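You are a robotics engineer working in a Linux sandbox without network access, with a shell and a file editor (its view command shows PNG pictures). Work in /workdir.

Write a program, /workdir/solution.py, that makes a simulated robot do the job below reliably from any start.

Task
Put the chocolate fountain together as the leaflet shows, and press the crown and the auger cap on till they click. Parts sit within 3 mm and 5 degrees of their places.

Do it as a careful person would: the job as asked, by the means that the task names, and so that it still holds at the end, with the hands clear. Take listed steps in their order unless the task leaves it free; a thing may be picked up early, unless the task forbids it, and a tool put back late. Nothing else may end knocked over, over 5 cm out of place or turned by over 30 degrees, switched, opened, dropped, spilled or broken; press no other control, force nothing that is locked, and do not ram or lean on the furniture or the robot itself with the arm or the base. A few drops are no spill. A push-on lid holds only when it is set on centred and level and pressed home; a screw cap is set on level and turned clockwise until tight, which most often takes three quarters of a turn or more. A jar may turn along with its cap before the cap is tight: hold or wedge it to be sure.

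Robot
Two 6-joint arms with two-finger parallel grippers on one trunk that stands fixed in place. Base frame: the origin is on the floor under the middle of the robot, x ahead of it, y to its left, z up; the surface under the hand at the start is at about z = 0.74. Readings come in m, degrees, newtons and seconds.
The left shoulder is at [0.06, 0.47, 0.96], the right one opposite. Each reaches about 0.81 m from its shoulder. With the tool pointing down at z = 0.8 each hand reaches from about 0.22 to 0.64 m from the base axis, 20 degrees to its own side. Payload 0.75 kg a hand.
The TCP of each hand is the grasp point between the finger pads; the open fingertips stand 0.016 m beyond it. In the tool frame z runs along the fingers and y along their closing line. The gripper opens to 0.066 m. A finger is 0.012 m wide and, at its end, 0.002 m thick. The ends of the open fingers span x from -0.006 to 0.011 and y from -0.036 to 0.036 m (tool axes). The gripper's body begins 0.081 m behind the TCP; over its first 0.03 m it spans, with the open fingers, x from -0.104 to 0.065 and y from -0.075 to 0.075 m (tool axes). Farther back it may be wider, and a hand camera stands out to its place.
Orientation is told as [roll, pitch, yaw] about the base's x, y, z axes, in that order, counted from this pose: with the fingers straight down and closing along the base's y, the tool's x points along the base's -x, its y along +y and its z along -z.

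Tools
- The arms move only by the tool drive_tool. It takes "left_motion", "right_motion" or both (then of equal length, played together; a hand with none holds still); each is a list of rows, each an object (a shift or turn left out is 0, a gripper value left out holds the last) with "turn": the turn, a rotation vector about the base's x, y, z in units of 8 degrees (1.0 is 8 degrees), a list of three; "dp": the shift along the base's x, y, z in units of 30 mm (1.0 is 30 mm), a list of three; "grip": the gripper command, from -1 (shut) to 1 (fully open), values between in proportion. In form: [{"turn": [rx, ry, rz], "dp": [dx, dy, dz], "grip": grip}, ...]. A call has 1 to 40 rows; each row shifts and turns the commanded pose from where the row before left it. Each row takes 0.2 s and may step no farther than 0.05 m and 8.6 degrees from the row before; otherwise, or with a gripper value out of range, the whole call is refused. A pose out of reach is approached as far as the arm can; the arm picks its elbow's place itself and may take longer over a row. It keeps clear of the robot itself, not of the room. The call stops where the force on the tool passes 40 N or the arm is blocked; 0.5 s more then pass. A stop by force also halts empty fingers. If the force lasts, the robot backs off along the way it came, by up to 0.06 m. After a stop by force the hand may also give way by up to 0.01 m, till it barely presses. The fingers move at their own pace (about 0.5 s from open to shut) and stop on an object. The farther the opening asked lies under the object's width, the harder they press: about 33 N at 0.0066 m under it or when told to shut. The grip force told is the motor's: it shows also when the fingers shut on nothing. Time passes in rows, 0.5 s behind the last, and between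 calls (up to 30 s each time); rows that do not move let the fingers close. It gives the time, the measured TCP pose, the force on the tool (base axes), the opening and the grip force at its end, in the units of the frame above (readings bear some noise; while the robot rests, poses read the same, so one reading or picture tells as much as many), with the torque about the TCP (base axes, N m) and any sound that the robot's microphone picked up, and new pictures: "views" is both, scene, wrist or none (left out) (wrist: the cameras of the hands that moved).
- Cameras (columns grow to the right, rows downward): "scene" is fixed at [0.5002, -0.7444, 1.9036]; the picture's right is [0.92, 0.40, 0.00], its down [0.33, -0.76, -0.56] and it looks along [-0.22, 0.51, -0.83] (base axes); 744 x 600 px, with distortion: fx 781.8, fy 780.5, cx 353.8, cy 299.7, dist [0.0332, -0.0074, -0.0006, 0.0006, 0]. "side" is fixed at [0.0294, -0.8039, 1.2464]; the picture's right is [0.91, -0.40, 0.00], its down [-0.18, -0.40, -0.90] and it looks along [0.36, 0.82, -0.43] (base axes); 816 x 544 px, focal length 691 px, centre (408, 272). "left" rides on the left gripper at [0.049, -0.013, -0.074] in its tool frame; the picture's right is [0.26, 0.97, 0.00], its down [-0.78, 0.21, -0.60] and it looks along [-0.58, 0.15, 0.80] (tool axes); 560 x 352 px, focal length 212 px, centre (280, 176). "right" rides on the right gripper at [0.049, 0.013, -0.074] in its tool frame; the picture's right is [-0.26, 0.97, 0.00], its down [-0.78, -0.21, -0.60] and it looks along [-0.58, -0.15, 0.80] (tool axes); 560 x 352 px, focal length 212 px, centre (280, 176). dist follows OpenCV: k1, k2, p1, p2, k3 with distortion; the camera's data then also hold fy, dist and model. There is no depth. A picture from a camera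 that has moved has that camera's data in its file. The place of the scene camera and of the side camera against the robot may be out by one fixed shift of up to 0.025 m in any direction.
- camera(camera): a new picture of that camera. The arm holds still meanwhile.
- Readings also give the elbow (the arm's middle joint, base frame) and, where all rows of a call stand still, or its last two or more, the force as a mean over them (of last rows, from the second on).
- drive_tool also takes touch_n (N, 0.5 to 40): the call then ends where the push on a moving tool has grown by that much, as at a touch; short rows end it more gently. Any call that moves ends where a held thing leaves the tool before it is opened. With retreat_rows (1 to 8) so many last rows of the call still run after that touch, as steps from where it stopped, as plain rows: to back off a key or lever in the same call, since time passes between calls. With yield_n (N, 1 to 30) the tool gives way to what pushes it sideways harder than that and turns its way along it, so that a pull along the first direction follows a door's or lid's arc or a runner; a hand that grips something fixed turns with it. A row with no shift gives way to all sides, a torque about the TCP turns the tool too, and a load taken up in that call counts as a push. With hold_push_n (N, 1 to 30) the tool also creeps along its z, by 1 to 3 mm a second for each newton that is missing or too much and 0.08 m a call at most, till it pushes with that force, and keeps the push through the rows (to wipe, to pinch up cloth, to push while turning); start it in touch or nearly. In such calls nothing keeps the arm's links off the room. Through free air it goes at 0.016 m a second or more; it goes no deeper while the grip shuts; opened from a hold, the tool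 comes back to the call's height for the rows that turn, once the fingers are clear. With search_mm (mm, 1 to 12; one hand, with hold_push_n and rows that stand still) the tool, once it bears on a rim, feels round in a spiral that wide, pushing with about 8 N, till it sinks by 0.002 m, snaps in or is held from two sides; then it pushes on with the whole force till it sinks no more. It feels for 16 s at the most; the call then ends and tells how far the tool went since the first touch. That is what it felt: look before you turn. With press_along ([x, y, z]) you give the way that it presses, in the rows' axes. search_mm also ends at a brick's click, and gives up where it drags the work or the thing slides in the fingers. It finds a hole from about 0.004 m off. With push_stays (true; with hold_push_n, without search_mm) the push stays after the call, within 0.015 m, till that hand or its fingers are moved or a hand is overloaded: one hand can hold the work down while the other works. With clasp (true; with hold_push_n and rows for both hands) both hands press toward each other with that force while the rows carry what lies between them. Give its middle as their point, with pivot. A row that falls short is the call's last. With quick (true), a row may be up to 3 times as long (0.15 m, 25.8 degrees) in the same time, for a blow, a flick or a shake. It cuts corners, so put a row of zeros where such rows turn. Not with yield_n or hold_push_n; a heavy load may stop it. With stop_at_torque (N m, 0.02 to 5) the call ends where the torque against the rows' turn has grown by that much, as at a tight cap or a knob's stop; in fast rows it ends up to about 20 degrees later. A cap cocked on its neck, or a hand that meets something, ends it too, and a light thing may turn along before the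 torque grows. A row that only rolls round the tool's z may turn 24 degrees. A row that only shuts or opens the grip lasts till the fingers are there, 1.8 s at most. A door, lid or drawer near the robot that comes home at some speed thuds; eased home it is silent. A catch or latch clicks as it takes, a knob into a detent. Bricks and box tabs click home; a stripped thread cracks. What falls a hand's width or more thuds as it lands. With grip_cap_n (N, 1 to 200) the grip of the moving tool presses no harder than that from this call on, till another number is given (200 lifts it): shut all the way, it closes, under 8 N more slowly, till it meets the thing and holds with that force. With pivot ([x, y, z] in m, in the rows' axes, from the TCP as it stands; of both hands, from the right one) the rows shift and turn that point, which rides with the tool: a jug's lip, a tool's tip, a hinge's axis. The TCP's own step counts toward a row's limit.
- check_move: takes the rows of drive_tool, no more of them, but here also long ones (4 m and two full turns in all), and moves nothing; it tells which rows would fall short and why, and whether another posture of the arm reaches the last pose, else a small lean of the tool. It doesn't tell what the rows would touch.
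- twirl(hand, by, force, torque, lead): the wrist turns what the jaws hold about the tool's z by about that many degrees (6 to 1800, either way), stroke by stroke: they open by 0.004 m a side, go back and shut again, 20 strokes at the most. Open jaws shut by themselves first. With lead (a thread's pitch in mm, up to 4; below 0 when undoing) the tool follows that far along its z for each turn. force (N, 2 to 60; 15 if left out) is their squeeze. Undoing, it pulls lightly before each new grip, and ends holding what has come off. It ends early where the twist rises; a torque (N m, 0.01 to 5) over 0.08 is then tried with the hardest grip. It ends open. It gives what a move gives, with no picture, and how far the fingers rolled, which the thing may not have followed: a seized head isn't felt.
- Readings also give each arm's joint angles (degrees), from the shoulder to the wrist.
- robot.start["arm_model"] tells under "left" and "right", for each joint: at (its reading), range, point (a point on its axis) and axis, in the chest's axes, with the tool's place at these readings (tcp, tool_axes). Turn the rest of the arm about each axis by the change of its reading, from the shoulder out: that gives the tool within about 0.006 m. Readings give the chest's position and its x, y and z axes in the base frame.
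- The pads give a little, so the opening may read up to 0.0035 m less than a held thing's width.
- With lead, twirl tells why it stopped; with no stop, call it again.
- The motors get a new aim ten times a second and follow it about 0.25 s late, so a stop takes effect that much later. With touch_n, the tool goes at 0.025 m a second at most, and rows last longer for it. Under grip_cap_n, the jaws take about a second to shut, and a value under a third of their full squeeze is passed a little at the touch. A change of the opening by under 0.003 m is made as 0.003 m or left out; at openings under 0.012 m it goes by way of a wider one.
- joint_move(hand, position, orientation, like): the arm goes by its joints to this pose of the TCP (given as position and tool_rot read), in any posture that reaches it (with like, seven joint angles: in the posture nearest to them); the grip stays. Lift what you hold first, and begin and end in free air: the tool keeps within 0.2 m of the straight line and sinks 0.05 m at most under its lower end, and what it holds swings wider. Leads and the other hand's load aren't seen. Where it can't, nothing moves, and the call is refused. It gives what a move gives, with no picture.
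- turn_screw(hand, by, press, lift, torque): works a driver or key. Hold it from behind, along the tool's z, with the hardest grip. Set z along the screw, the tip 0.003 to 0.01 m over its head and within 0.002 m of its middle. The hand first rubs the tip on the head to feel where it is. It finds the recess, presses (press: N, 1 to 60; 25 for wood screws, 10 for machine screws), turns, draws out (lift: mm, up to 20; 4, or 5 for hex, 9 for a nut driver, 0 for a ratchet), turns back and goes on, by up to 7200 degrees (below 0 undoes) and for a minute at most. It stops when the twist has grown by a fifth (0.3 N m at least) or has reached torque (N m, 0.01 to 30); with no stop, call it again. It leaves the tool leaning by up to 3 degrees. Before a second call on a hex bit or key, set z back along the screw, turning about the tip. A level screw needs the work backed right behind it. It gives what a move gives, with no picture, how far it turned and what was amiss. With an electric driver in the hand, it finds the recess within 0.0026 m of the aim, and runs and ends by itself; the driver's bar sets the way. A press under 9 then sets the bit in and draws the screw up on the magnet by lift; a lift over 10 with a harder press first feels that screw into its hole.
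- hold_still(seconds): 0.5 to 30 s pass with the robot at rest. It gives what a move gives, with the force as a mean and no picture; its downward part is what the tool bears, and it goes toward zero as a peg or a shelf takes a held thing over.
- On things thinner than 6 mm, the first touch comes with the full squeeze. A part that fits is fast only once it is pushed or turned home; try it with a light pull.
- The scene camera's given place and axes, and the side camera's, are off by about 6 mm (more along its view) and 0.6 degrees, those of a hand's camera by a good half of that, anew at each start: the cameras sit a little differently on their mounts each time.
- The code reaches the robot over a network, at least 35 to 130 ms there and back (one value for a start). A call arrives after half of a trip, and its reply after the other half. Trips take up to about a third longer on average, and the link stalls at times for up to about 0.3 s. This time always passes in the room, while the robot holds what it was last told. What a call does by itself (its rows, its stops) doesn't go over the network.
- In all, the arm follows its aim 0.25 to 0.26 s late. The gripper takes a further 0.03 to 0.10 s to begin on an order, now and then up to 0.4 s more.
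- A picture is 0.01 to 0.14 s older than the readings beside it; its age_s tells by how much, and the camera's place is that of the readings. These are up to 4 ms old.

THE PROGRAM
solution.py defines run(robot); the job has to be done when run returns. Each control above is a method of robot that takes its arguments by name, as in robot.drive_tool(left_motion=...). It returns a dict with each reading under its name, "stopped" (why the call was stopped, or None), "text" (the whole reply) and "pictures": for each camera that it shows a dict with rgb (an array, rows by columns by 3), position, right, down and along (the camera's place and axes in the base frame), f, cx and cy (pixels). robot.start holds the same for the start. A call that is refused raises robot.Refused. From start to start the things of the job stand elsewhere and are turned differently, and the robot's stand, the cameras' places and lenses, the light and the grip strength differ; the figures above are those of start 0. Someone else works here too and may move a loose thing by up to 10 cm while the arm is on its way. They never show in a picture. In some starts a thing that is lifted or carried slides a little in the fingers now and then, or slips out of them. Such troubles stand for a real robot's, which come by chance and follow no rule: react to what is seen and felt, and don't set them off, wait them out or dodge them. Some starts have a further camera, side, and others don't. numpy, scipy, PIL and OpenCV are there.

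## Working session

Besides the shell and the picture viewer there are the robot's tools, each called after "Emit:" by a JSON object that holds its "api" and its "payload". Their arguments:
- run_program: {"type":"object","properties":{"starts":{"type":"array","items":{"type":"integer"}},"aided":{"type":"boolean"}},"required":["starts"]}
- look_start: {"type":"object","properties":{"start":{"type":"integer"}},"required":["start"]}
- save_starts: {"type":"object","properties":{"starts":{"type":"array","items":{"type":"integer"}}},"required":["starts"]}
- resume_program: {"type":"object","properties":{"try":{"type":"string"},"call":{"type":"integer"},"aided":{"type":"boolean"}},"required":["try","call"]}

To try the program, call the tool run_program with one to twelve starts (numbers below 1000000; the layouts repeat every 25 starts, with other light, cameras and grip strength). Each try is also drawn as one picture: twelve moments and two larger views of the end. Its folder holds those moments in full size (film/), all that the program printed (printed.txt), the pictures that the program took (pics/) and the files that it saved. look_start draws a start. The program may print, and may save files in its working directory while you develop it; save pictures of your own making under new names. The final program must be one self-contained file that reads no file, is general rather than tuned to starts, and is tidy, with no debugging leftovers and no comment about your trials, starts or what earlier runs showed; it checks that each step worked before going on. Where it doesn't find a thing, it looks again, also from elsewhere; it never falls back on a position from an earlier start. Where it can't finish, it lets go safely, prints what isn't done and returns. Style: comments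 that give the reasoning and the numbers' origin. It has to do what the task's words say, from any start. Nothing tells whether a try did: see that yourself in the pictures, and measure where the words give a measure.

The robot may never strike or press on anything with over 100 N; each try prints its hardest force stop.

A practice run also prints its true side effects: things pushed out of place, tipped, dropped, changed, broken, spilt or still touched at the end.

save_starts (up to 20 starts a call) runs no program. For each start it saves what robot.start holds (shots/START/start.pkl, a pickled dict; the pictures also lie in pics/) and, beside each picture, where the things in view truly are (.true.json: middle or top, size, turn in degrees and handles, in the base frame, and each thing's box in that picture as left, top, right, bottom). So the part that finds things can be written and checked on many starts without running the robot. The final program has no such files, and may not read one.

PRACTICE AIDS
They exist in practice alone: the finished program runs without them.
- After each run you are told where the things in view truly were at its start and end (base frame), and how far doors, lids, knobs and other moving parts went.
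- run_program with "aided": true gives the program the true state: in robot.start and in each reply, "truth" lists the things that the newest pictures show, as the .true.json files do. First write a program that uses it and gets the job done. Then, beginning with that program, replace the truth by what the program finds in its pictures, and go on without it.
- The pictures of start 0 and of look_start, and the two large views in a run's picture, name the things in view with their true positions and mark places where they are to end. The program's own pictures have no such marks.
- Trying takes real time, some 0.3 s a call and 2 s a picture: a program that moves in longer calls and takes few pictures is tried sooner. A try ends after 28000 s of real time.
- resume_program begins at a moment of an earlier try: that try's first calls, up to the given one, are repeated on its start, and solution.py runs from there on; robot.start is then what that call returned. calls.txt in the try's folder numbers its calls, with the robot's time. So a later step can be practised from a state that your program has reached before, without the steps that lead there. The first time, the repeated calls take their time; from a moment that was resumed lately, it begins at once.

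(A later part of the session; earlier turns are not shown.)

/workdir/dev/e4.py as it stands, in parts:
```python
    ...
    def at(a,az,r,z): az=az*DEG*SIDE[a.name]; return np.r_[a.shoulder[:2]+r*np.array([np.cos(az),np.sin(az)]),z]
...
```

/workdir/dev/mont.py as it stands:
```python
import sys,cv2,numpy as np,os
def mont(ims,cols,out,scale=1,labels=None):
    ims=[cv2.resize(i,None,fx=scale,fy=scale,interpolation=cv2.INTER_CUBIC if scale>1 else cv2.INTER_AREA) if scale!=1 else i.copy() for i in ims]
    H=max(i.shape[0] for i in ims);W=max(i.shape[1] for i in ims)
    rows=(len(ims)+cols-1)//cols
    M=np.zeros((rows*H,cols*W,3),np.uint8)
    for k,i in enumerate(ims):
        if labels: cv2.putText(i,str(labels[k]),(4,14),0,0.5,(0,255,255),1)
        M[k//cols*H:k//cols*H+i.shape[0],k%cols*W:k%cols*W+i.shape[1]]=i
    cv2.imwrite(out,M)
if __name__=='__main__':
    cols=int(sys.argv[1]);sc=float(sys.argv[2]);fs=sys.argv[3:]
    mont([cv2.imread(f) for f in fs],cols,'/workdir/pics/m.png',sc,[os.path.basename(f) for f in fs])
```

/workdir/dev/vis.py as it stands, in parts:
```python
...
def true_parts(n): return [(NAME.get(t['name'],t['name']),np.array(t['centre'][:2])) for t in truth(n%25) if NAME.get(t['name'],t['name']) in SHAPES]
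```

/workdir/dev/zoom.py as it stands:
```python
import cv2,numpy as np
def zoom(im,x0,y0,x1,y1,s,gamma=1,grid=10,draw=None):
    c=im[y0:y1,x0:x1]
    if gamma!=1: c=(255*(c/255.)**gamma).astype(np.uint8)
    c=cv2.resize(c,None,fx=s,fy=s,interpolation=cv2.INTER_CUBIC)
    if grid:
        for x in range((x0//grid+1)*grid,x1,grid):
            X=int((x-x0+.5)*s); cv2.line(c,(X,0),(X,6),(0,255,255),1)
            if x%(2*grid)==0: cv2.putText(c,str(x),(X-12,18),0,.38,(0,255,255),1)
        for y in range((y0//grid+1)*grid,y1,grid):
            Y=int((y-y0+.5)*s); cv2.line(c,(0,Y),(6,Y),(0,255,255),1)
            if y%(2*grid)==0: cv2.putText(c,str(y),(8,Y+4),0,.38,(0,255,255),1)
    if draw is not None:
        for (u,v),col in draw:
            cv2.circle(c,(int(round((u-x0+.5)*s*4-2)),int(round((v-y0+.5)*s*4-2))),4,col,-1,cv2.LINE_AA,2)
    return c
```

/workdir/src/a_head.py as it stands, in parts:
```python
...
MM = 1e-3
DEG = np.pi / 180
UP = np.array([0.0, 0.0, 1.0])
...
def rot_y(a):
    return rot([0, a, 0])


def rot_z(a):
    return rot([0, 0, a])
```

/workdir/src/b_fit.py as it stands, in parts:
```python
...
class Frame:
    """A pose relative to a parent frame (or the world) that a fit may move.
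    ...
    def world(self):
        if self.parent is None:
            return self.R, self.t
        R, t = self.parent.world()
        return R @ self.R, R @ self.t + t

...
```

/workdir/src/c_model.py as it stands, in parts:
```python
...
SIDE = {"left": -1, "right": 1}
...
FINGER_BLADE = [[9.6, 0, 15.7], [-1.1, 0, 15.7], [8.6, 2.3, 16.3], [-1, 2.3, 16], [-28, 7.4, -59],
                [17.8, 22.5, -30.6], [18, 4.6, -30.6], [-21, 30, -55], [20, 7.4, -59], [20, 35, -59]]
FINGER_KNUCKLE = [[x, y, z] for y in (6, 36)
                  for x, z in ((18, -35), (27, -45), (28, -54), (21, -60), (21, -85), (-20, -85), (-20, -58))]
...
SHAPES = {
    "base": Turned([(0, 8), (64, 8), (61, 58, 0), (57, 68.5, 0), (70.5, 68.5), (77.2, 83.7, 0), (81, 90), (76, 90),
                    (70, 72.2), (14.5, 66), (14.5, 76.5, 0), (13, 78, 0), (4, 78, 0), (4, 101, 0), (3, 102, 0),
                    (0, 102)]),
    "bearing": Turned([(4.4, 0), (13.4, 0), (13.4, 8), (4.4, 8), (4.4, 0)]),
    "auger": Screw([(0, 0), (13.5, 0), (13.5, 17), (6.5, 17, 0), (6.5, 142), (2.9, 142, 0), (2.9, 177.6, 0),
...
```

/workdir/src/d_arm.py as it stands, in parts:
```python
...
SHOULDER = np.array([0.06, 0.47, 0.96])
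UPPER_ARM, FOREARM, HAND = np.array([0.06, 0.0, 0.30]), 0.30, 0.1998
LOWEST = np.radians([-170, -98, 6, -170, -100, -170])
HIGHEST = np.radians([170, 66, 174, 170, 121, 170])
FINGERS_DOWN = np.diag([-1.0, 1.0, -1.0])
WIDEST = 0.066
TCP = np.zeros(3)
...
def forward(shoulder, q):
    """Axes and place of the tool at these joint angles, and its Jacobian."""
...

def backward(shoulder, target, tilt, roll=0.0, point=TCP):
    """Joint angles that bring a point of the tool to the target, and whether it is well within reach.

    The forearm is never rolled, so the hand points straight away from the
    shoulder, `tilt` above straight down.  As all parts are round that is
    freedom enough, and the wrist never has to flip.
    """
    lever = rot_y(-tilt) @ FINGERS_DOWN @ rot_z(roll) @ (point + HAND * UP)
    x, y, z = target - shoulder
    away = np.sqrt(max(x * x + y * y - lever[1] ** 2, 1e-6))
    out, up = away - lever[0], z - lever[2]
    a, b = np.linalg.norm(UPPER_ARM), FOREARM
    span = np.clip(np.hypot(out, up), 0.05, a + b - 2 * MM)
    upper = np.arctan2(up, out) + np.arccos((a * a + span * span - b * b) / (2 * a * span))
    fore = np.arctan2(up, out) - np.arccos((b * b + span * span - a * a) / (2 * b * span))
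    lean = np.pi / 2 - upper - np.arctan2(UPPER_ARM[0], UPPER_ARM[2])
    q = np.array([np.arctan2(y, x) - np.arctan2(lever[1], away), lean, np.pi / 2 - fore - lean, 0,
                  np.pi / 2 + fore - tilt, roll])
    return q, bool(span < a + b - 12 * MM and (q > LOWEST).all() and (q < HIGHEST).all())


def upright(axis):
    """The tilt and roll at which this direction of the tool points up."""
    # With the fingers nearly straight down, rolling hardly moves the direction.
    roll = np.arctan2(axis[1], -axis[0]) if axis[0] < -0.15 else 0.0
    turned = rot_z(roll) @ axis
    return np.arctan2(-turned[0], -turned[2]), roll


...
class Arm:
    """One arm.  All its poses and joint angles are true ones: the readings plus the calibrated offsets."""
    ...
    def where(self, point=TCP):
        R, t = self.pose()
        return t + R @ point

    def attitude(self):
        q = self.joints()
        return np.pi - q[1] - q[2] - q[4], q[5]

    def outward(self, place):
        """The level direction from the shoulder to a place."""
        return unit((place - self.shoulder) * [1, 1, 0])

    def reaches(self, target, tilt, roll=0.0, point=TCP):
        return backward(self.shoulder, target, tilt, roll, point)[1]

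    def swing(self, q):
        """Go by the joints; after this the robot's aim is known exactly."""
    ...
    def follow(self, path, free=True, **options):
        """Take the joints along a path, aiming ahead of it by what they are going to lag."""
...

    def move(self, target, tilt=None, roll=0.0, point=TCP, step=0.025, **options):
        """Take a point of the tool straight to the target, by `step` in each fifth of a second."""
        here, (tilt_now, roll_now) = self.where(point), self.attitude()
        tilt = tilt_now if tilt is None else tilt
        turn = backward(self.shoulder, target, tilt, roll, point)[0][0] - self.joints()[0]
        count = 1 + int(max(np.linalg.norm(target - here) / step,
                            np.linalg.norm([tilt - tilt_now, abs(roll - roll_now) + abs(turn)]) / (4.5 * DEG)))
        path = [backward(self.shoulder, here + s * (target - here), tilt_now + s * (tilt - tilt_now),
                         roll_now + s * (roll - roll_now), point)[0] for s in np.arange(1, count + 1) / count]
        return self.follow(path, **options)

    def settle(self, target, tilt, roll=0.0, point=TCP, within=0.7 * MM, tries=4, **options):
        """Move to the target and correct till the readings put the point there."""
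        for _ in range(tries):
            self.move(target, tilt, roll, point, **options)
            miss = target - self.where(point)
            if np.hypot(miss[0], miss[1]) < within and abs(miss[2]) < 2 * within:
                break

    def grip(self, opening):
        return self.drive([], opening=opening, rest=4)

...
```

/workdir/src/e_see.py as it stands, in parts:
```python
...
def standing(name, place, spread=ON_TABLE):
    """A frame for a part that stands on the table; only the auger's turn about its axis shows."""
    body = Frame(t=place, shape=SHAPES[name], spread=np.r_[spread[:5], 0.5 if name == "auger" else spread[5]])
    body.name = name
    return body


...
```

View /workdir/pics/m.png

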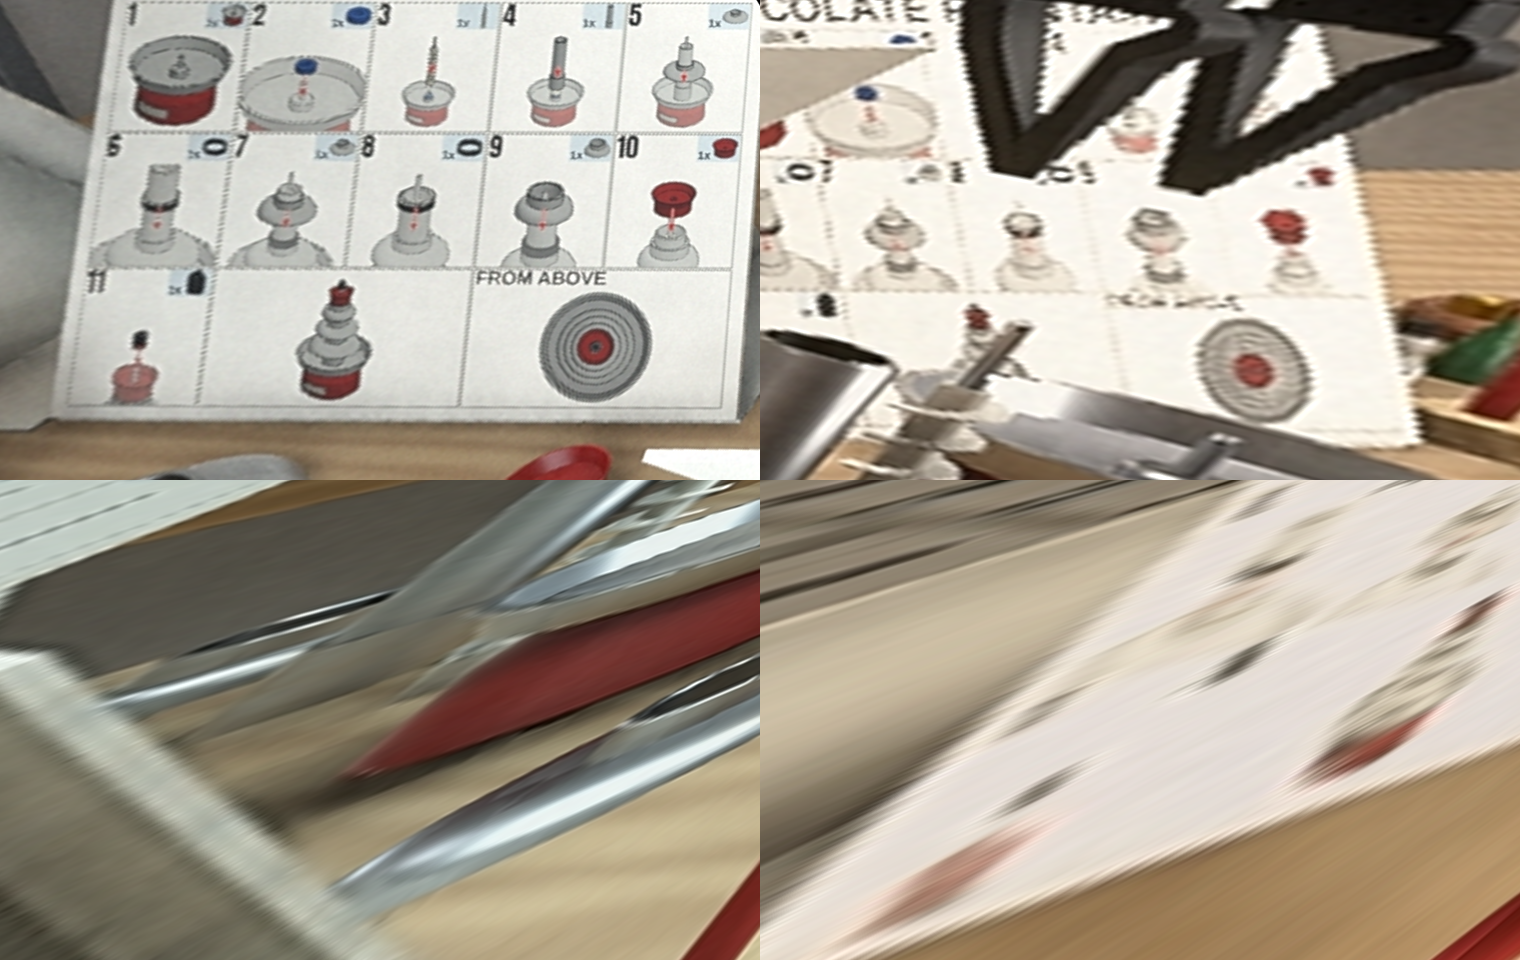

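```bash
cd /workdir/dev; cat e3.py; cat ../runs/007_start3/printed.txt | head -40; cat ../runs/009_start3/printed.txt; python - <<'E'
import pickle
L=pickle.load(open('/workdir/runs/009_start3/log.pkl','rb'))
r=L[3][2]; print(r.keys()); print(r['text']); print(L[0][2]['truth'][0])
E
```

```text
def run(robot):
    e=Exp(robot)
    try:
        h='left'
        p=[.36,.0,1.06]; R=toolR(azim(h,p),45); e.jmove(h,p,R); e.cmd[h]=(np.array(p),R); a=np.radians(azim(h,p)); u=np.array([np.cos(a),np.sin(a),0]); v=np.cross([0,0,1],u)
        def go(d,n=1,still=0,**k):
            e.cmd[h]=(e.cmd[h][0]+n*d,R); e.call('drive_tool',left_motion=[{'dp':(d/.03).tolist()}]*n+[{'dp':[0,0,0]}]*still,**k)
        for i in range(8): go(0*v)
        for i in range(15): go(.0001*v)
        for i in range(15): go(.0004*v)
        for i in range(10): go(.002*v,still=2)
        for i in range(10): go(-.0005*v,4)
        for i in range(15): go(np.array([0,0,-.001]),touch_n=8)
        for i in range(10): go(np.array([0,0,-.003]),3)
    finally:
        e.save()
1  jmove left dq [ 0.15  1.11  0.12 -0.    0.37  0.1 ] q [57.4 11.6 86.2  0.  37.2 -0. ] 2.0 
[-0.1 -0.1  0.3][-0.2  0.4 -0.3][-1.4 -0.5 -0.7][-0.3 -0.5  0.4][-0.9 -0.7 -0.3][-0.7 -1.4  0.1][ 2.2 -1.  -1. ]
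[-0.4  1.1  1.4][-0.2  1.2 -0.6][-0.5 -0.9  1. ][-0.  -0.9  0.9][ 0.6 -1.1 -0.6][-1.4 -2.7 -2.7][ 0.2 -1.3  0.8]
dict_keys(['stopped', 'text', 'time_s', 'left_position', 'left_tool_rot', 'left_force', 'left_ft_torque', 'left_grip_width', 'left_grasp_force', 'left_joint angles', 'left_elbow', 'right_position', 'right_tool_rot', 'right_force', 'right_ft_torque', 'right_grip_width', 'right_grasp_force', 'right_joint angles', 'right_elbow', "left joints allow a turn about the tool's z of", 'chest position', 'chest axes', 'truth', 'pictures'])
time_s: 4.5
left_position: [0.2751, 0.4242, 1.0403]
left_tool_rot: [-0.1, -0.1, -12.0]
left_force: [3.6, -1.5, 3.8]
left_ft_torque: [0.05, 0.19, 0.0]
left_grip_width: 0.0659
left_grasp_force: 0.1
left_joint angles: [11.9, -26.4, 0.0, 119.3, 0.1, 87.1, -0.1]
left_elbow: [-0.018, 0.487, 1.2552]
right_position: [0.2743, -0.4122, 1.0666]
right_tool_rot: [-0.1, 0.9, 14.9]
right_force: [4.6, 1.6, 2.0]
right_ft_torque: [-0.01, -0.15, 0.0]
right_grip_width: 0.0659
right_grasp_force: 0.0
right_joint angles: [15.2, -25.4, 0.0, 113.6, -0.1, 92.8, 0.2]
right_elbow: [-0.0121, -0.4899, 1.257]
left joints allow a turn about the tool's z of: [170.0, -170.0]
chest position: [0.0001, 0.0, 0.9601]
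chest axes: [[1.0, 0.0, 0.0], [0.0, 1.0, 0.0], [0.0, 0.0, 1.0]]
{'name': 'fountain base', 'centre': [0.435, 0.0, 0.791], 'size': [0.162, 0.162, 0.102], 'yaw': -90.0, 'tilt': 0, 'foot_top_z': [0.74, 0.842]}
```

```bash
cd /workdir; cat > src/f_room.py <<'E'
# ---------------------------------------------------------------------------
# Room for the hands
# ---------------------------------------------------------------------------

def skin(corners, spacing):
    """Points on the surface of the convex solid with these corners (mm)."""
    corners, points = np.array(corners, float), {}
    for a, b, c in corners[ConvexHull(corners).simplices]:
        n = int(max(np.linalg.norm([a - b, b - c, c - a], axis=1)) / spacing) + 1
        for i, j in zip(*np.triu_indices(n + 1)):
            point = a + i / n * (b - a) + (n - j) / n * (c - a)
            points.setdefault(tuple(np.round(point / spacing)), point)
    return np.vstack([corners, list(points.values())]) * MM


def box(x, y, z):
    return [[a, b, c] for a in x for b in y for c in z]


FINGER_SKIN = np.vstack([skin(FINGER_BLADE, 8), skin(FINGER_KNUCKLE, 14)])
# The fingers' rail, the housings on either side of it, and the motors up to the wrist.
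BODY_SKIN = np.vstack([skin(box((-30, 30), (-75, 75), (-81, -115)), 14),
                       skin(box((-104, -30), (-28, 28), (-96, -150)), 12),
                       skin(box((30, 65), (-25, 25), (-81, -111)), 14),
                       skin(box((-40, 40), (-45, 45), (-115, -240)), 22)])
DISTANCES = {}


def distances(shape):
    """The distance from a part in mm, tabled by radius and by height from 100 mm under its foot."""
    if shape not in DISTANCES:
        free = np.ones((400, 200), np.uint8)
        cv2.fillPoly(free, [np.round(shape.rz / MM + [0, 100]).astype(np.int32)], 0)
        if isinstance(shape, Screw):
            free[100:100 + round(shape.high / MM), :round(shape.radius / MM) + 1] = 0
        DISTANCES[shape] = cv2.distanceTransform(free, cv2.DIST_L2, cv2.DIST_MASK_PRECISE)
    return DISTANCES[shape]


def distance(points, bodies):
    """The least distance of the points from these bodies; anything over 0.1 m counts as that."""
    least = 0.1
    for body in bodies:
        R, t = body.world()
        local = (points - t) @ R / MM
        radius, height = np.hypot(local[:, 0], local[:, 1]) + 0.5, local[:, 2] + 100.5
        near = (radius < 200) & (height >= 0) & (height < 400)
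        if near.any():
            least = min(least, distances(body.shape)[height[near].astype(int), radius[near].astype(int)].min() * MM)
    return least


def hull_points(body):
    """Points round a part, in its parent's frame."""
    turns = np.arange(12) * 30 * DEG
    heights = np.linspace(0, body.shape.height, 2 + int(body.shape.height / 0.02))
    ring = body.shape.radius * np.c_[np.cos(turns), np.sin(turns), 0 * turns]
    return (ring + heights[:, None, None] * UP).reshape(-1, 3) @ body.R.T + body.t


class Room:
    """What stands on the table, and how far a hand stays from it."""

    LEAFLET_TOP = TABLE + 0.27
    PLATFORM = 0.17, 0.835   # front edge and top of the plate that the arms stand on

    def __init__(self, base, loose):
        self.base, self.loose, self.mounted = base, loose, []
        # Leaflets stand behind the parts.  No more is taken to be free than the parts themselves show.
        self.back = np.full(2, base.t[0] + base.shape.radius + 12 * MM)
        self.left = self.right = base.t[1]
        for body in loose:
            self.widen(body)

    def widen(self, body):
        side = int(body.t[1] > 0)
        self.back[side] = max(self.back[side], body.t[0] + body.shape.radius + 18 * MM)
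        self.left, self.right = max(self.left, body.t[1]), min(self.right, body.t[1])

    def fountain(self):
        return [self.base] + self.mounted

    def bodies(self):
        return self.fountain() + self.loose

    def bounds(self, points):
        """The least distance of the points from the leaflets and the platform."""
        x, y, z = points.T
        # The right leaflet leans away from the robot, the left one towards it.
        right = np.maximum((self.back[0] - x) * 0.85 + (z - TABLE) * 0.5, y - 0.02)
        left = np.maximum(self.back[1] - x, -0.02 - y)
        leaflets = np.maximum(np.minimum(left, right), z - self.LEAFLET_TOP)
        return min(leaflets.min(), np.maximum(x - self.PLATFORM[0], z - self.PLATFORM[1]).min())

    def clearance(self, arm, path, opening, load=None, meant=()):
        """The least gap round a hand and its load along a path of joint angles.

        The fingers and the load may touch the table and the bodies that are `meant`.
        """
        ends = FINGER_SKIN + [0, opening / 2, 0]
        ends = np.vstack([ends, ends * [1, -1, 1]] + ([hull_points(load)] if load else []))
        poses = [forward(arm.shoulder, q)[:2] for q in path]
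        ends, body = (np.vstack([points @ R.T + t for R, t in poses]) for points in (ends, BODY_SKIN))
        bodies = self.bodies()
        return min(distance(ends, [b for b in bodies if b not in meant]), distance(body, bodies),
                   self.bounds(ends), self.bounds(body), body[:, 2].min() - TABLE + 4 * MM)
E
python - <<'E'
import re
p='/workdir/src/d_arm.py'; s=open(p).read()
a=s.index('    def move(self'); b=s.index('    def settle')
s=s[:a]+'''    def line(self, start, end, point=TCP, step=0.025):
        """Joint angles from one (place, tilt, roll) to another, round the shoulder; None if out of reach."""
        ends = []
        for place, tilt, roll in (start, end):
            x, y, _ = place - self.shoulder
            ends.append(np.array([np.arctan2(y, x), np.hypot(x, y), place[2], tilt, roll]))
        change = ends[1] - ends[0]
        length = np.linalg.norm(change[:3] * [max(ends[0][1], ends[1][1]), 1, 1])
        count = 1 + int(max(length / step, np.hypot(change[3], abs(change[4]) + abs(change[0])) / (4.5 * DEG)))
        path = []
        for turn, away, z, tilt, roll in ends[0] + np.outer(np.arange(1, count + 1) / count, change):
            place = np.r_[self.shoulder[:2] + away * np.array([np.cos(turn), np.sin(turn)]), z]
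            path.append(backward(self.shoulder, place, tilt, roll, point))
        return [q for q, _ in path], all(within for _, within in path)

    def move(self, target, tilt=None, roll=0.0, point=TCP, step=0.025, **options):
        """Take a point of the tool to the target, by `step` in each fifth of a second."""
        start = (self.where(point), *self.attitude())
        return self.follow(self.line(start, (target, start[1] if tilt is None else tilt, roll), point, step)[0],
                           **options)

'''+s[b:]
open(p,'w').write(s)
E
cat > dev/plan1.py <<'E'
from vis import *
import time
class A:
    line=Arm.line; outward=Arm.outward; reaches=Arm.reaches
    def __init__(s,n): s.name=n; s.shoulder=SHOULDER*[1,-SIDE[n],1]
arms=[A('left'),A('right')]
PAD=np.array([4.3,0,11])*MM
# width, heights of PAD, seat, clear height
G={'bearing':(27,[8],78,102),'auger':(27,[100,80,120],86,102),'tower':(36,[90,70,110,130,150],66,264),'large tier':(46,[25],106,264),'spacer':(46,[8.5],136,264),
'medium tier':(46,[25],148,264),'small tier':(46,[25],190,264),'crown':(52,[20],223,264),'cap':(18,[12],248,264)}
ORDER=['bearing','auger','tower','large tier','spacer','medium tier','spacer','small tier','crown','cap']
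SEAT=[78,86,66,106,136,148,178,190,223,248]
def load(name,h,tilt):
    R=(rot_y(-tilt)@FINGERS_DOWN).T
    return Frame(R,PAD-R[:,2]*h,shape=SHAPES[name])
def at_table(room,arm,body,h,tilt):
    p=body.t+h*UP; w=min(WIDEST,G[body.name][0]*MM+.018)
    hover=p+.045*(UP*np.cos(tilt)-arm.outward(p)*np.sin(tilt)); top=np.r_[p[:2],max(1.03,p[2]+.05)]
    P=[];
    for a,b in ((np.r_[hover[:2],top[2]],hover),(hover,p),(p,top)):
        q,ok=arm.line((a,tilt,0),(b,tilt,0),PAD,.03)
        if not ok: return -1
        P+=q
    return room.clearance(arm,P,w,None,[body])
def at_seat(room,arm,name,seat,h,tilt):
    p=room.base.t+(seat*MM+h)*UP; top=room.base.t+((G[name][3]+10)*MM+h)*UP
    q,ok=arm.line((top,tilt,0),(p,tilt,0),PAD,.03)
    if not ok or not arm.reaches(top,tilt,0,PAD): return -1
    me=Frame(t=p-h*UP,shape=SHAPES[name]); room.mounted.append(me)
    c=room.clearance(arm,q[-1:],G[name][0]*MM+.012,None,room.fountain()); room.mounted.pop()
    return min(c,room.clearance(arm,q,G[name][0]*MM,None,room.fountain()))
for n in range(25):
    B=[standing(nm,np.r_[c,TABLE]) for nm,c in true_parts(n)]
    base=[b for b in B if b.name=='base'][0]; B.remove(base); room=Room(base,B); out=[]
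    for name,seat in zip(ORDER,SEAT):
        res=[]
        for body in [b for b in room.loose if b.name==name]:
            for arm in arms:
                for h in G[name][1][:3]:
                    ok=[t for t in range(10,75,5) if at_seat(room,arm,name,seat,h*MM,t*DEG)>.008 and at_table(room,arm,body,h*MM,t*DEG)>.008]
                    if ok: res.append((len(ok),arm.name[0],h,ok[0],ok[-1],body))
        if res:
            r=max(res,key=lambda r:r[0]); body=r[-1]; out.append('%s%s%d-%d'%(r[1],'(%d)'%r[2] if len(G[name][1])>1 else '',r[3],r[4]))
        else:
            body=[b for b in room.loose if b.name==name][0]
            ok=[(arm.name[0],t) for arm in arms for t in range(0,75,5) if at_table(room,arm,body,G[name][1][-1]*MM,t*DEG)>.008]
            out.append('**%s%s**'%(name[:3],(ok[0],ok[-1]) if ok else 'BLOCKED'))
        room.loose.remove(body); room.mounted.append(Frame(t=base.t+seat*MM*UP,shape=SHAPES[name]))
    print(n,' '.join(out),flush=True)
E
cd dev; time python plan1.py
```

```text
0 **beaBLOCKED** l(100)10-45 l(110)25-45 r45-65 r35-35 r25-30 l10-20 l20-55 r15-60 r15-60
1 r10-50 l(100)35-70 r(110)35-70 r45-50 r35-40 r25-55 l40-40 l40-50 r15-60 r35-60
2 **beaBLOCKED** l(100)10-70 l(90)30-60 r45-55 **spaBLOCKED** **med(('r', 0), ('r', 15))** **spaBLOCKED** l15-40 r15-60 r15-35
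3 **beaBLOCKED** l(120)45-65 l(110)35-55 r45-55 l35-55 r25-45 r25-40 l25-60 r25-60 r25-35
4 **beaBLOCKED** l(100)10-70 l(90)30-70 r45-60 r35-55 r35-60 l15-50 l20-65 r35-60 l40-60
5 l35-35 r(120)10-70 l(90)55-70 r45-60 **spa(('l', 0), ('l', 40))** r25-25 **spaBLOCKED** r35-55 r10-60 **capBLOCKED**
6 **beaBLOCKED** l(100)25-70 l(90)35-70 r45-55 l35-55 r25-35 r10-30 l25-40 r10-60 **capBLOCKED**
7 l30-45 l(120)10-15 l(90)30-70 r45-60 l35-40 r30-55 l25-35 l25-65 r30-55 l15-20
8 l10-30 l(100)10-70 l(110)30-55 r45-60 l35-55 r35-50 l35-45 l15-60 r35-60 r35-45
9 **beaBLOCKED** r(100)25-70 l(90)45-60 r45-60 l35-55 r25-35 **spa(('r', 0), ('r', 0))** l40-40 r10-60 **capBLOCKED**
10 r20-40 l(100)15-70 l(90)30-70 r45-65 r35-35 r35-40 l10-20 l15-50 r35-60 l25-35
11 l10-45 l(120)20-25 l(90)35-70 r45-65 l35-55 r40-60 r40-55 l25-55 r40-60 l20-60
12 r10-35 l(100)35-70 l(90)35-70 r45-55 l35-55 r25-40 r20-25 l25-65 r20-60 **cap(('l', 0), ('l', 10))**
13 **beaBLOCKED** r(120)45-65 l(90)30-70 r45-65 **spaBLOCKED** **med(('r', 0), ('r', 20))** **spaBLOCKED** l25-60 r15-55 **cap(('r', 0), ('r', 0))**
14 l10-20 l(120)45-65 l(110)25-45 r45-60 l35-55 r30-40 r25-45 l30-65 r30-60 r25-60
15 r10-30 r(120)30-65 l(90)55-70 r45-55 l45-55 r25-30 r10-55 r55-65 r10-60 l45-60
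16 l10-55 l(100)30-70 l(90)35-70 r45-60 l40-55 r40-55 l20-40 l25-55 r40-60 l20-60
17 r10-40 l(100)15-70 l(90)40-70 r45-65 **spa(('l', 0), ('l', 5))** **med(('r', 0), ('r', 20))** **spaBLOCKED** l10-25 r25-60 r30-60
18 l25-40 l(80)30-70 l(70)45-70 r45-50 r35-55 r25-60 **spa(('l', 30), ('l', 35))** l40-65 r25-60 r20-45
19 **beaBLOCKED** r(120)40-65 l(90)30-70 r45-60 l35-40 r25-25 r10-40 l20-55 r10-60 **cap(('r', 0), ('r', 0))**
20 **beaBLOCKED** l(120)10-60 l(110)30-50 r45-60 l35-55 r25-25 r15-30 l15-40 r15-60 **cap(('r', 0), ('r', 0))**
21 r30-55 l(100)25-70 l(90)40-70 r45-65 l35-55 r40-60 r40-55 l35-65 r40-60 l30-60
22 l25-40 l(100)30-70 l(70)45-70 r45-65 l35-55 r25-55 r20-55 l40-65 r20-60 l40-60
23 l45-50 l(100)10-70 l(90)30-70 r45-60 l35-45 r25-55 l30-40 l15-60 r25-60 r25-45
24 l10-30 l(120)45-65 l(90)35-45 r45-65 r35-40 **med(('r', 0), ('r', 20))** l25-30 l25-50 r10-60 l25-25
real	0m49.803s
user	0m48.847s
sys	0m0.557s
```

```bash
cd /workdir; python - <<'E'
p='/workdir/src/d_arm.py'; s=open(p).read()
a=s.index('def backward('); b=s.index('def upright')
s=s[:a]+'''def backward(shoulder, target, attitude, point=TCP):
    """Joint angles that bring a point of the tool to the target, and whether they are well within reach.

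    The attitude is (tilt, roll, yaw): the fingers point `tilt` above straight
    down and `yaw` to the left of straight away from the shoulder.  Without
    yaw the forearm stays unrolled, so the wrist can straighten without a flip.
    """
    tilt, roll, yaw = attitude
    axes = rot_y(-tilt) @ FINGERS_DOWN @ rot_z(roll)
    x, y, _ = target - shoulder
    aside = (axes @ point)[1] / np.hypot(x, y)
    axes = rot_z(np.arctan2(y, x) - np.arcsin(np.clip(aside, -1, 1)) + yaw) @ axes
    x, y, up = target - axes @ (point + HAND * UP) - shoulder
    out, a, b = np.hypot(x, y), np.linalg.norm(UPPER_ARM), FOREARM
    span = np.clip(np.hypot(out, up), 0.05, a + b - 2 * MM)
    upper = np.arctan2(up, out) + np.arccos((a * a + span * span - b * b) / (2 * a * span))
    fore = np.arctan2(up, out) - np.arccos((b * b + span * span - a * a) / (2 * b * span))
    lean = np.pi / 2 - upper - np.arctan2(UPPER_ARM[0], UPPER_ARM[2])
    q = np.array([np.arctan2(y, x), lean, np.pi / 2 - fore - lean, 0, np.pi / 2 + fore - tilt, roll])
    if yaw:
        W = rot_y(fore) @ rot_z(-q[0]) @ axes @ rot_y(-np.pi / 2)
        q[3:] = np.arctan2(W[1, 0], -W[2, 0]), np.arccos(W[0, 0]), np.arctan2(W[0, 1], W[0, 2])
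    in_front = (target - shoulder)[:2] @ [x, y] > 0 and out > 0.13
    return q, bool(in_front and span < a + b - 12 * MM and (q > LOWEST).all() and (q < HIGHEST).all())


'''+s[b:]
s=s.replace('''    """The tilt and roll at which this direction of the tool points up."""''','''    """The attitude at which this direction of the tool points up."""''')
s=s.replace("    return np.arctan2(-turned[0], -turned[2]), roll\n","    return np.arctan2(-turned[0], -turned[2]), roll, 0.0\n")
a=s.index('    def line(self'); b=s.index('    def grip(')
s=s[:a]+'''    def line(self, start, end, point=TCP, step=0.025):
        """Joint angles from one (place, attitude) round the shoulder to another, and whether the arm can follow."""
        ends = []
        for place, attitude in (start, end):
            x, y, _ = place - self.shoulder
            ends.append(np.r_[np.arctan2(y, x), np.hypot(x, y), place[2], attitude])
        change = ends[1] - ends[0]
        length = np.linalg.norm(change[:3] * [max(ends[0][1], ends[1][1]), 1, 1])
        turn = np.hypot(change[3], abs(change[[0, 4, 5]]).sum())
        path, good = [], True
        for share in np.linspace(0, 1, 2 + int(max(length / step, turn / (4.5 * DEG)))):
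            bearing, away, z, *attitude = ends[0] + share * change
            place = np.r_[self.shoulder[:2] + away * np.array([np.cos(bearing), np.sin(bearing)]), z]
            q, within = backward(self.shoulder, place, attitude, point)
            good = good and within and (not path or abs(q - path[-1]).max() < 14 * DEG)
            path.append(q)
        return path[1:], good

    def move(self, target, attitude=None, point=TCP, step=0.025, **options):
        """Take a point of the tool to the target, by `step` in each fifth of a second."""
        start = self.where(point), self.attitude
        self.attitude = self.attitude if attitude is None else attitude
        return self.follow(self.line(start, (target, self.attitude), point, step)[0], **options)

    def settle(self, target, attitude=None, point=TCP, within=0.7 * MM, tries=4, **options):
        """Move to the target and correct till the readings put the point there."""
        for _ in range(tries):
            self.move(target, attitude, point, **options)
            miss = target - self.where(point)
            if np.hypot(miss[0], miss[1]) < within and abs(miss[2]) < 2 * within:
                break

'''+s[b:]
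a=s.index('    def attitude(self'); b=s.index('    def outward')
s=s[:a]+s[b:]
s=s.replace('''    def reaches(self, target, tilt, roll=0.0, point=TCP):
        return backward(self.shoulder, target, tilt, roll, point)[1]

''','')
open(p,'w').write(s)
E
cat > dev/plan1.py <<'E'
from vis import *
import time
class A:
    line=Arm.line; outward=Arm.outward
    def __init__(s,n): s.name=n; s.shoulder=SHOULDER*[1,-SIDE[n],1]
arms=[A('left'),A('right')]
for k in range(5):
    p=np.array([.4,.1,.8]); at=np.random.rand(3)*[1,.3,1]; pt=np.random.rand(3)*.05; q,ok=backward(arms[0].shoulder,p,at,pt); R,t,_=forward(arms[0].shoulder,q); assert np.allclose(t+R@pt,p) and np.isclose(np.arccos(-R[2,2]),at[0])
PAD=np.array([4.3,0,11])*MM
G={'bearing':(27,[8],30,102),'auger':(27,[100,120],40,102),'tower':(36,[90,110],55,264),'large tier':(46,[25],48,264),'spacer':(46,[8.5],40,264),
'medium tier':(46,[25],40,264),'small tier':(46,[25],40,264),'crown':(52,[20],35,264),'cap':(18,[12],35,264)}
ORDER=['bearing','auger','tower','large tier','spacer','medium tier','spacer','small tier','crown','cap']
SEAT=[78,86,66,106,136,148,178,190,223,248]
def at_table(room,arm,body,h,tilt,yaw):
    p=body.t+h*UP; w=min(WIDEST,G[body.name][0]*MM+.018); at=(tilt,0,yaw)
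    q,ok=backward(arm.shoulder,p,at,PAD)
    if not ok: return -1
    c=room.clearance(arm,[q],w,None,[body])
    if c<.005: return c
    hover=p-.045*forward(arm.shoulder,q)[0][:,2]; top=np.r_[p[:2],max(1.03,p[2]+.05)]; over=np.r_[hover[:2],top[2]]
    P=[];
    for a,b in (((over,(tilt,0,0)),(over,at)),((over,at),(hover,at)),((hover,at),(p,at)),((p,at),(top,at)),((top,at),(top,(tilt,0,0)))):
        q,ok=arm.line(a,b,PAD,.03)
        if not ok: return -1
        P+=q
    return room.clearance(arm,P,w,None,[body])
def at_seat(room,arm,name,seat,h,tilt):
    p=room.base.t+(seat*MM+h)*UP; top=room.base.t+((G[name][3]+10)*MM+h)*UP; at=(tilt,0,0)
    q,ok=arm.line((top,at),(p,at),PAD,.03)
    if not ok: return -1
    me=Frame(t=p-h*UP,shape=SHAPES[name]); room.mounted.append(me)
    c=room.clearance(arm,q[-1:],G[name][0]*MM+.012,None,room.fountain()); room.mounted.pop()
    return min(c,room.clearance(arm,q,G[name][0]*MM,None,room.fountain()))
YAWS=[0,20,-20,40,-40,60,-60,80,-80]
for n in range(25):
    B=[standing(nm,np.r_[c,TABLE]) for nm,c in true_parts(n)]
    base=[b for b in B if b.name=='base'][0]; B.remove(base); room=Room(base,B); out=[]
    for name,seat in zip(ORDER,SEAT):
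        S={(arm,h,t):at_seat(room,arm,name,seat,h*MM,t*DEG) for arm in arms for h in G[name][1] for t in range(G[name][2]-20,G[name][2]+21,5)}
        opts=sorted([(abs(t-G[name][2])+abs(y)*.3,i,j,arm,h,t,y,body) for i,((arm,h,t),c) in enumerate(S.items()) if c>.008 for y in YAWS for j,body in enumerate(room.loose) if body.name==name],key=lambda o:o[0])
        best=(-9,)
        for _,_,_,arm,h,t,y,body in opts:
            c=at_table(room,arm,body,h*MM,t*DEG,y*DEG)
            if c>best[0]: best=(c,arm,h,t,y,body)
            if c>.010: break
        c,arm,h,t,y,body=best
        out.append(('%s%d/%d'%(arm.name[0],t,y))+('' if c>.01 else '**%s %.0f**'%(name[:3],c*1e3)))
        room.loose.remove(body); room.mounted.append(Frame(t=base.t+seat*MM*UP,shape=SHAPES[name]))
    print(n,' '.join(out),flush=True)
E
cd dev; time python plan1.py
```

```text
0 l40/0**bea 0** l40/0 l65/60**tow -1** r48/0 r35/0 r30/0 l40/-40 l40/0 r35/0 r35/0
1 r30/0 l40/0 l55/0 r48/0 l40/0 r40/0 r35/0 l40/0 r35/0 r35/0
2 l35/40 l40/0 l45/0 r48/0 r40/40 r40/60 r30/20**spa 7** l40/0 r35/0 r35/0
3 l35/40 l45/0 l35/0 r48/0 l40/0 r40/0 r40/0 l40/0 r35/0 l30/0
4 l40/0**bea 0** l40/0 l55/0 r48/0 l40/0 r40/0 r40/0 l40/0 r35/0 r35/0
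5 l35/0 l40/0 l55/0 r48/0 l45/-60 r25/80 r35/80**spa 5** r40/0 r35/0 l45/-60
6 r10/80**bea 9** l40/0 l55/0 r48/0 l40/0 r30/0 r25/0 l40/0 r35/0 r25/-20**cap 8**
7 l30/0 l35/20 l55/0 r48/0 l40/0 r40/0 l30/0 l40/0 r35/0 l35/-40
8 l30/0 l40/0 l40/0 r48/0 l40/0 r40/0 l40/0 l40/0 r35/0 r35/0
9 r20/40 r40/0 l55/0 r48/0 l40/0 r30/0 r35/60 l40/0 r35/0 r25/20**cap 4**
10 r30/0 l40/0 l55/0 r48/0 r40/40 r40/0 l20/0 l40/0 r35/0 l35/0
11 l30/0 l25/0 l55/0 r48/0 l40/0 r40/0 r40/0 l40/0 r40/0 l35/0
12 r30/0 l40/0 l55/0 r48/0 l40/0 r40/0 r40/40 l40/0 r35/0 l35/-40
13 l35/-60 r45/0 l55/0 r48/0 l60/-40**spa 2** r40/40 r35/80**spa 0** l40/0 r35/0 r35/40
14 l20/0 l45/0 l75/80**tow 2** r48/0 l40/0 r40/0 r40/0 l40/0 r35/0 r35/0
15 r30/0 r40/0 l55/0 r48/0 r40/0 r30/0 l45/0 r55/0 r35/0 r35/0
16 l30/0 l40/0 l55/0 r48/0 l40/0 r40/0 l40/0 l40/0 r40/0 l35/0
17 r30/0 l40/0 l55/0 r48/0 r40/40 r30/60 l40/-60 l25/0 r35/0 r35/0
18 l30/0 l40/0 l55/0 r48/0 r40/0 r40/0 l40/40 l40/0 r35/0 r35/0
19 l40/0**bea 0** l40/0 l55/0 r48/0 r40/0 r40/60 l35/0 l40/0 r35/0 r15/80**cap 1**
20 l30/-60**bea 9** l40/0 l35/0 r48/0 l40/0 r35/60 r40/40 l35/0 r35/0 r40/40**cap 9**
21 r30/0 l40/0 l55/0 r48/0 l40/0 r40/0 r40/0 l40/0 r40/0 l35/0
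22 l30/0 l40/0 l55/0 r48/0 l40/0 r40/0 r40/0 l40/0 r35/0 l40/0
23 l45/0 l40/0 l55/0 r48/0 l40/0 r40/0 l40/0 l40/0 r35/0 r35/0
24 l30/0 l45/0 r60/0 r48/0 r35/0 r25/80 l30/0 l40/0 r35/0 l30/-20
real	0m16.801s
user	0m16.753s
sys	0m0.200s
```

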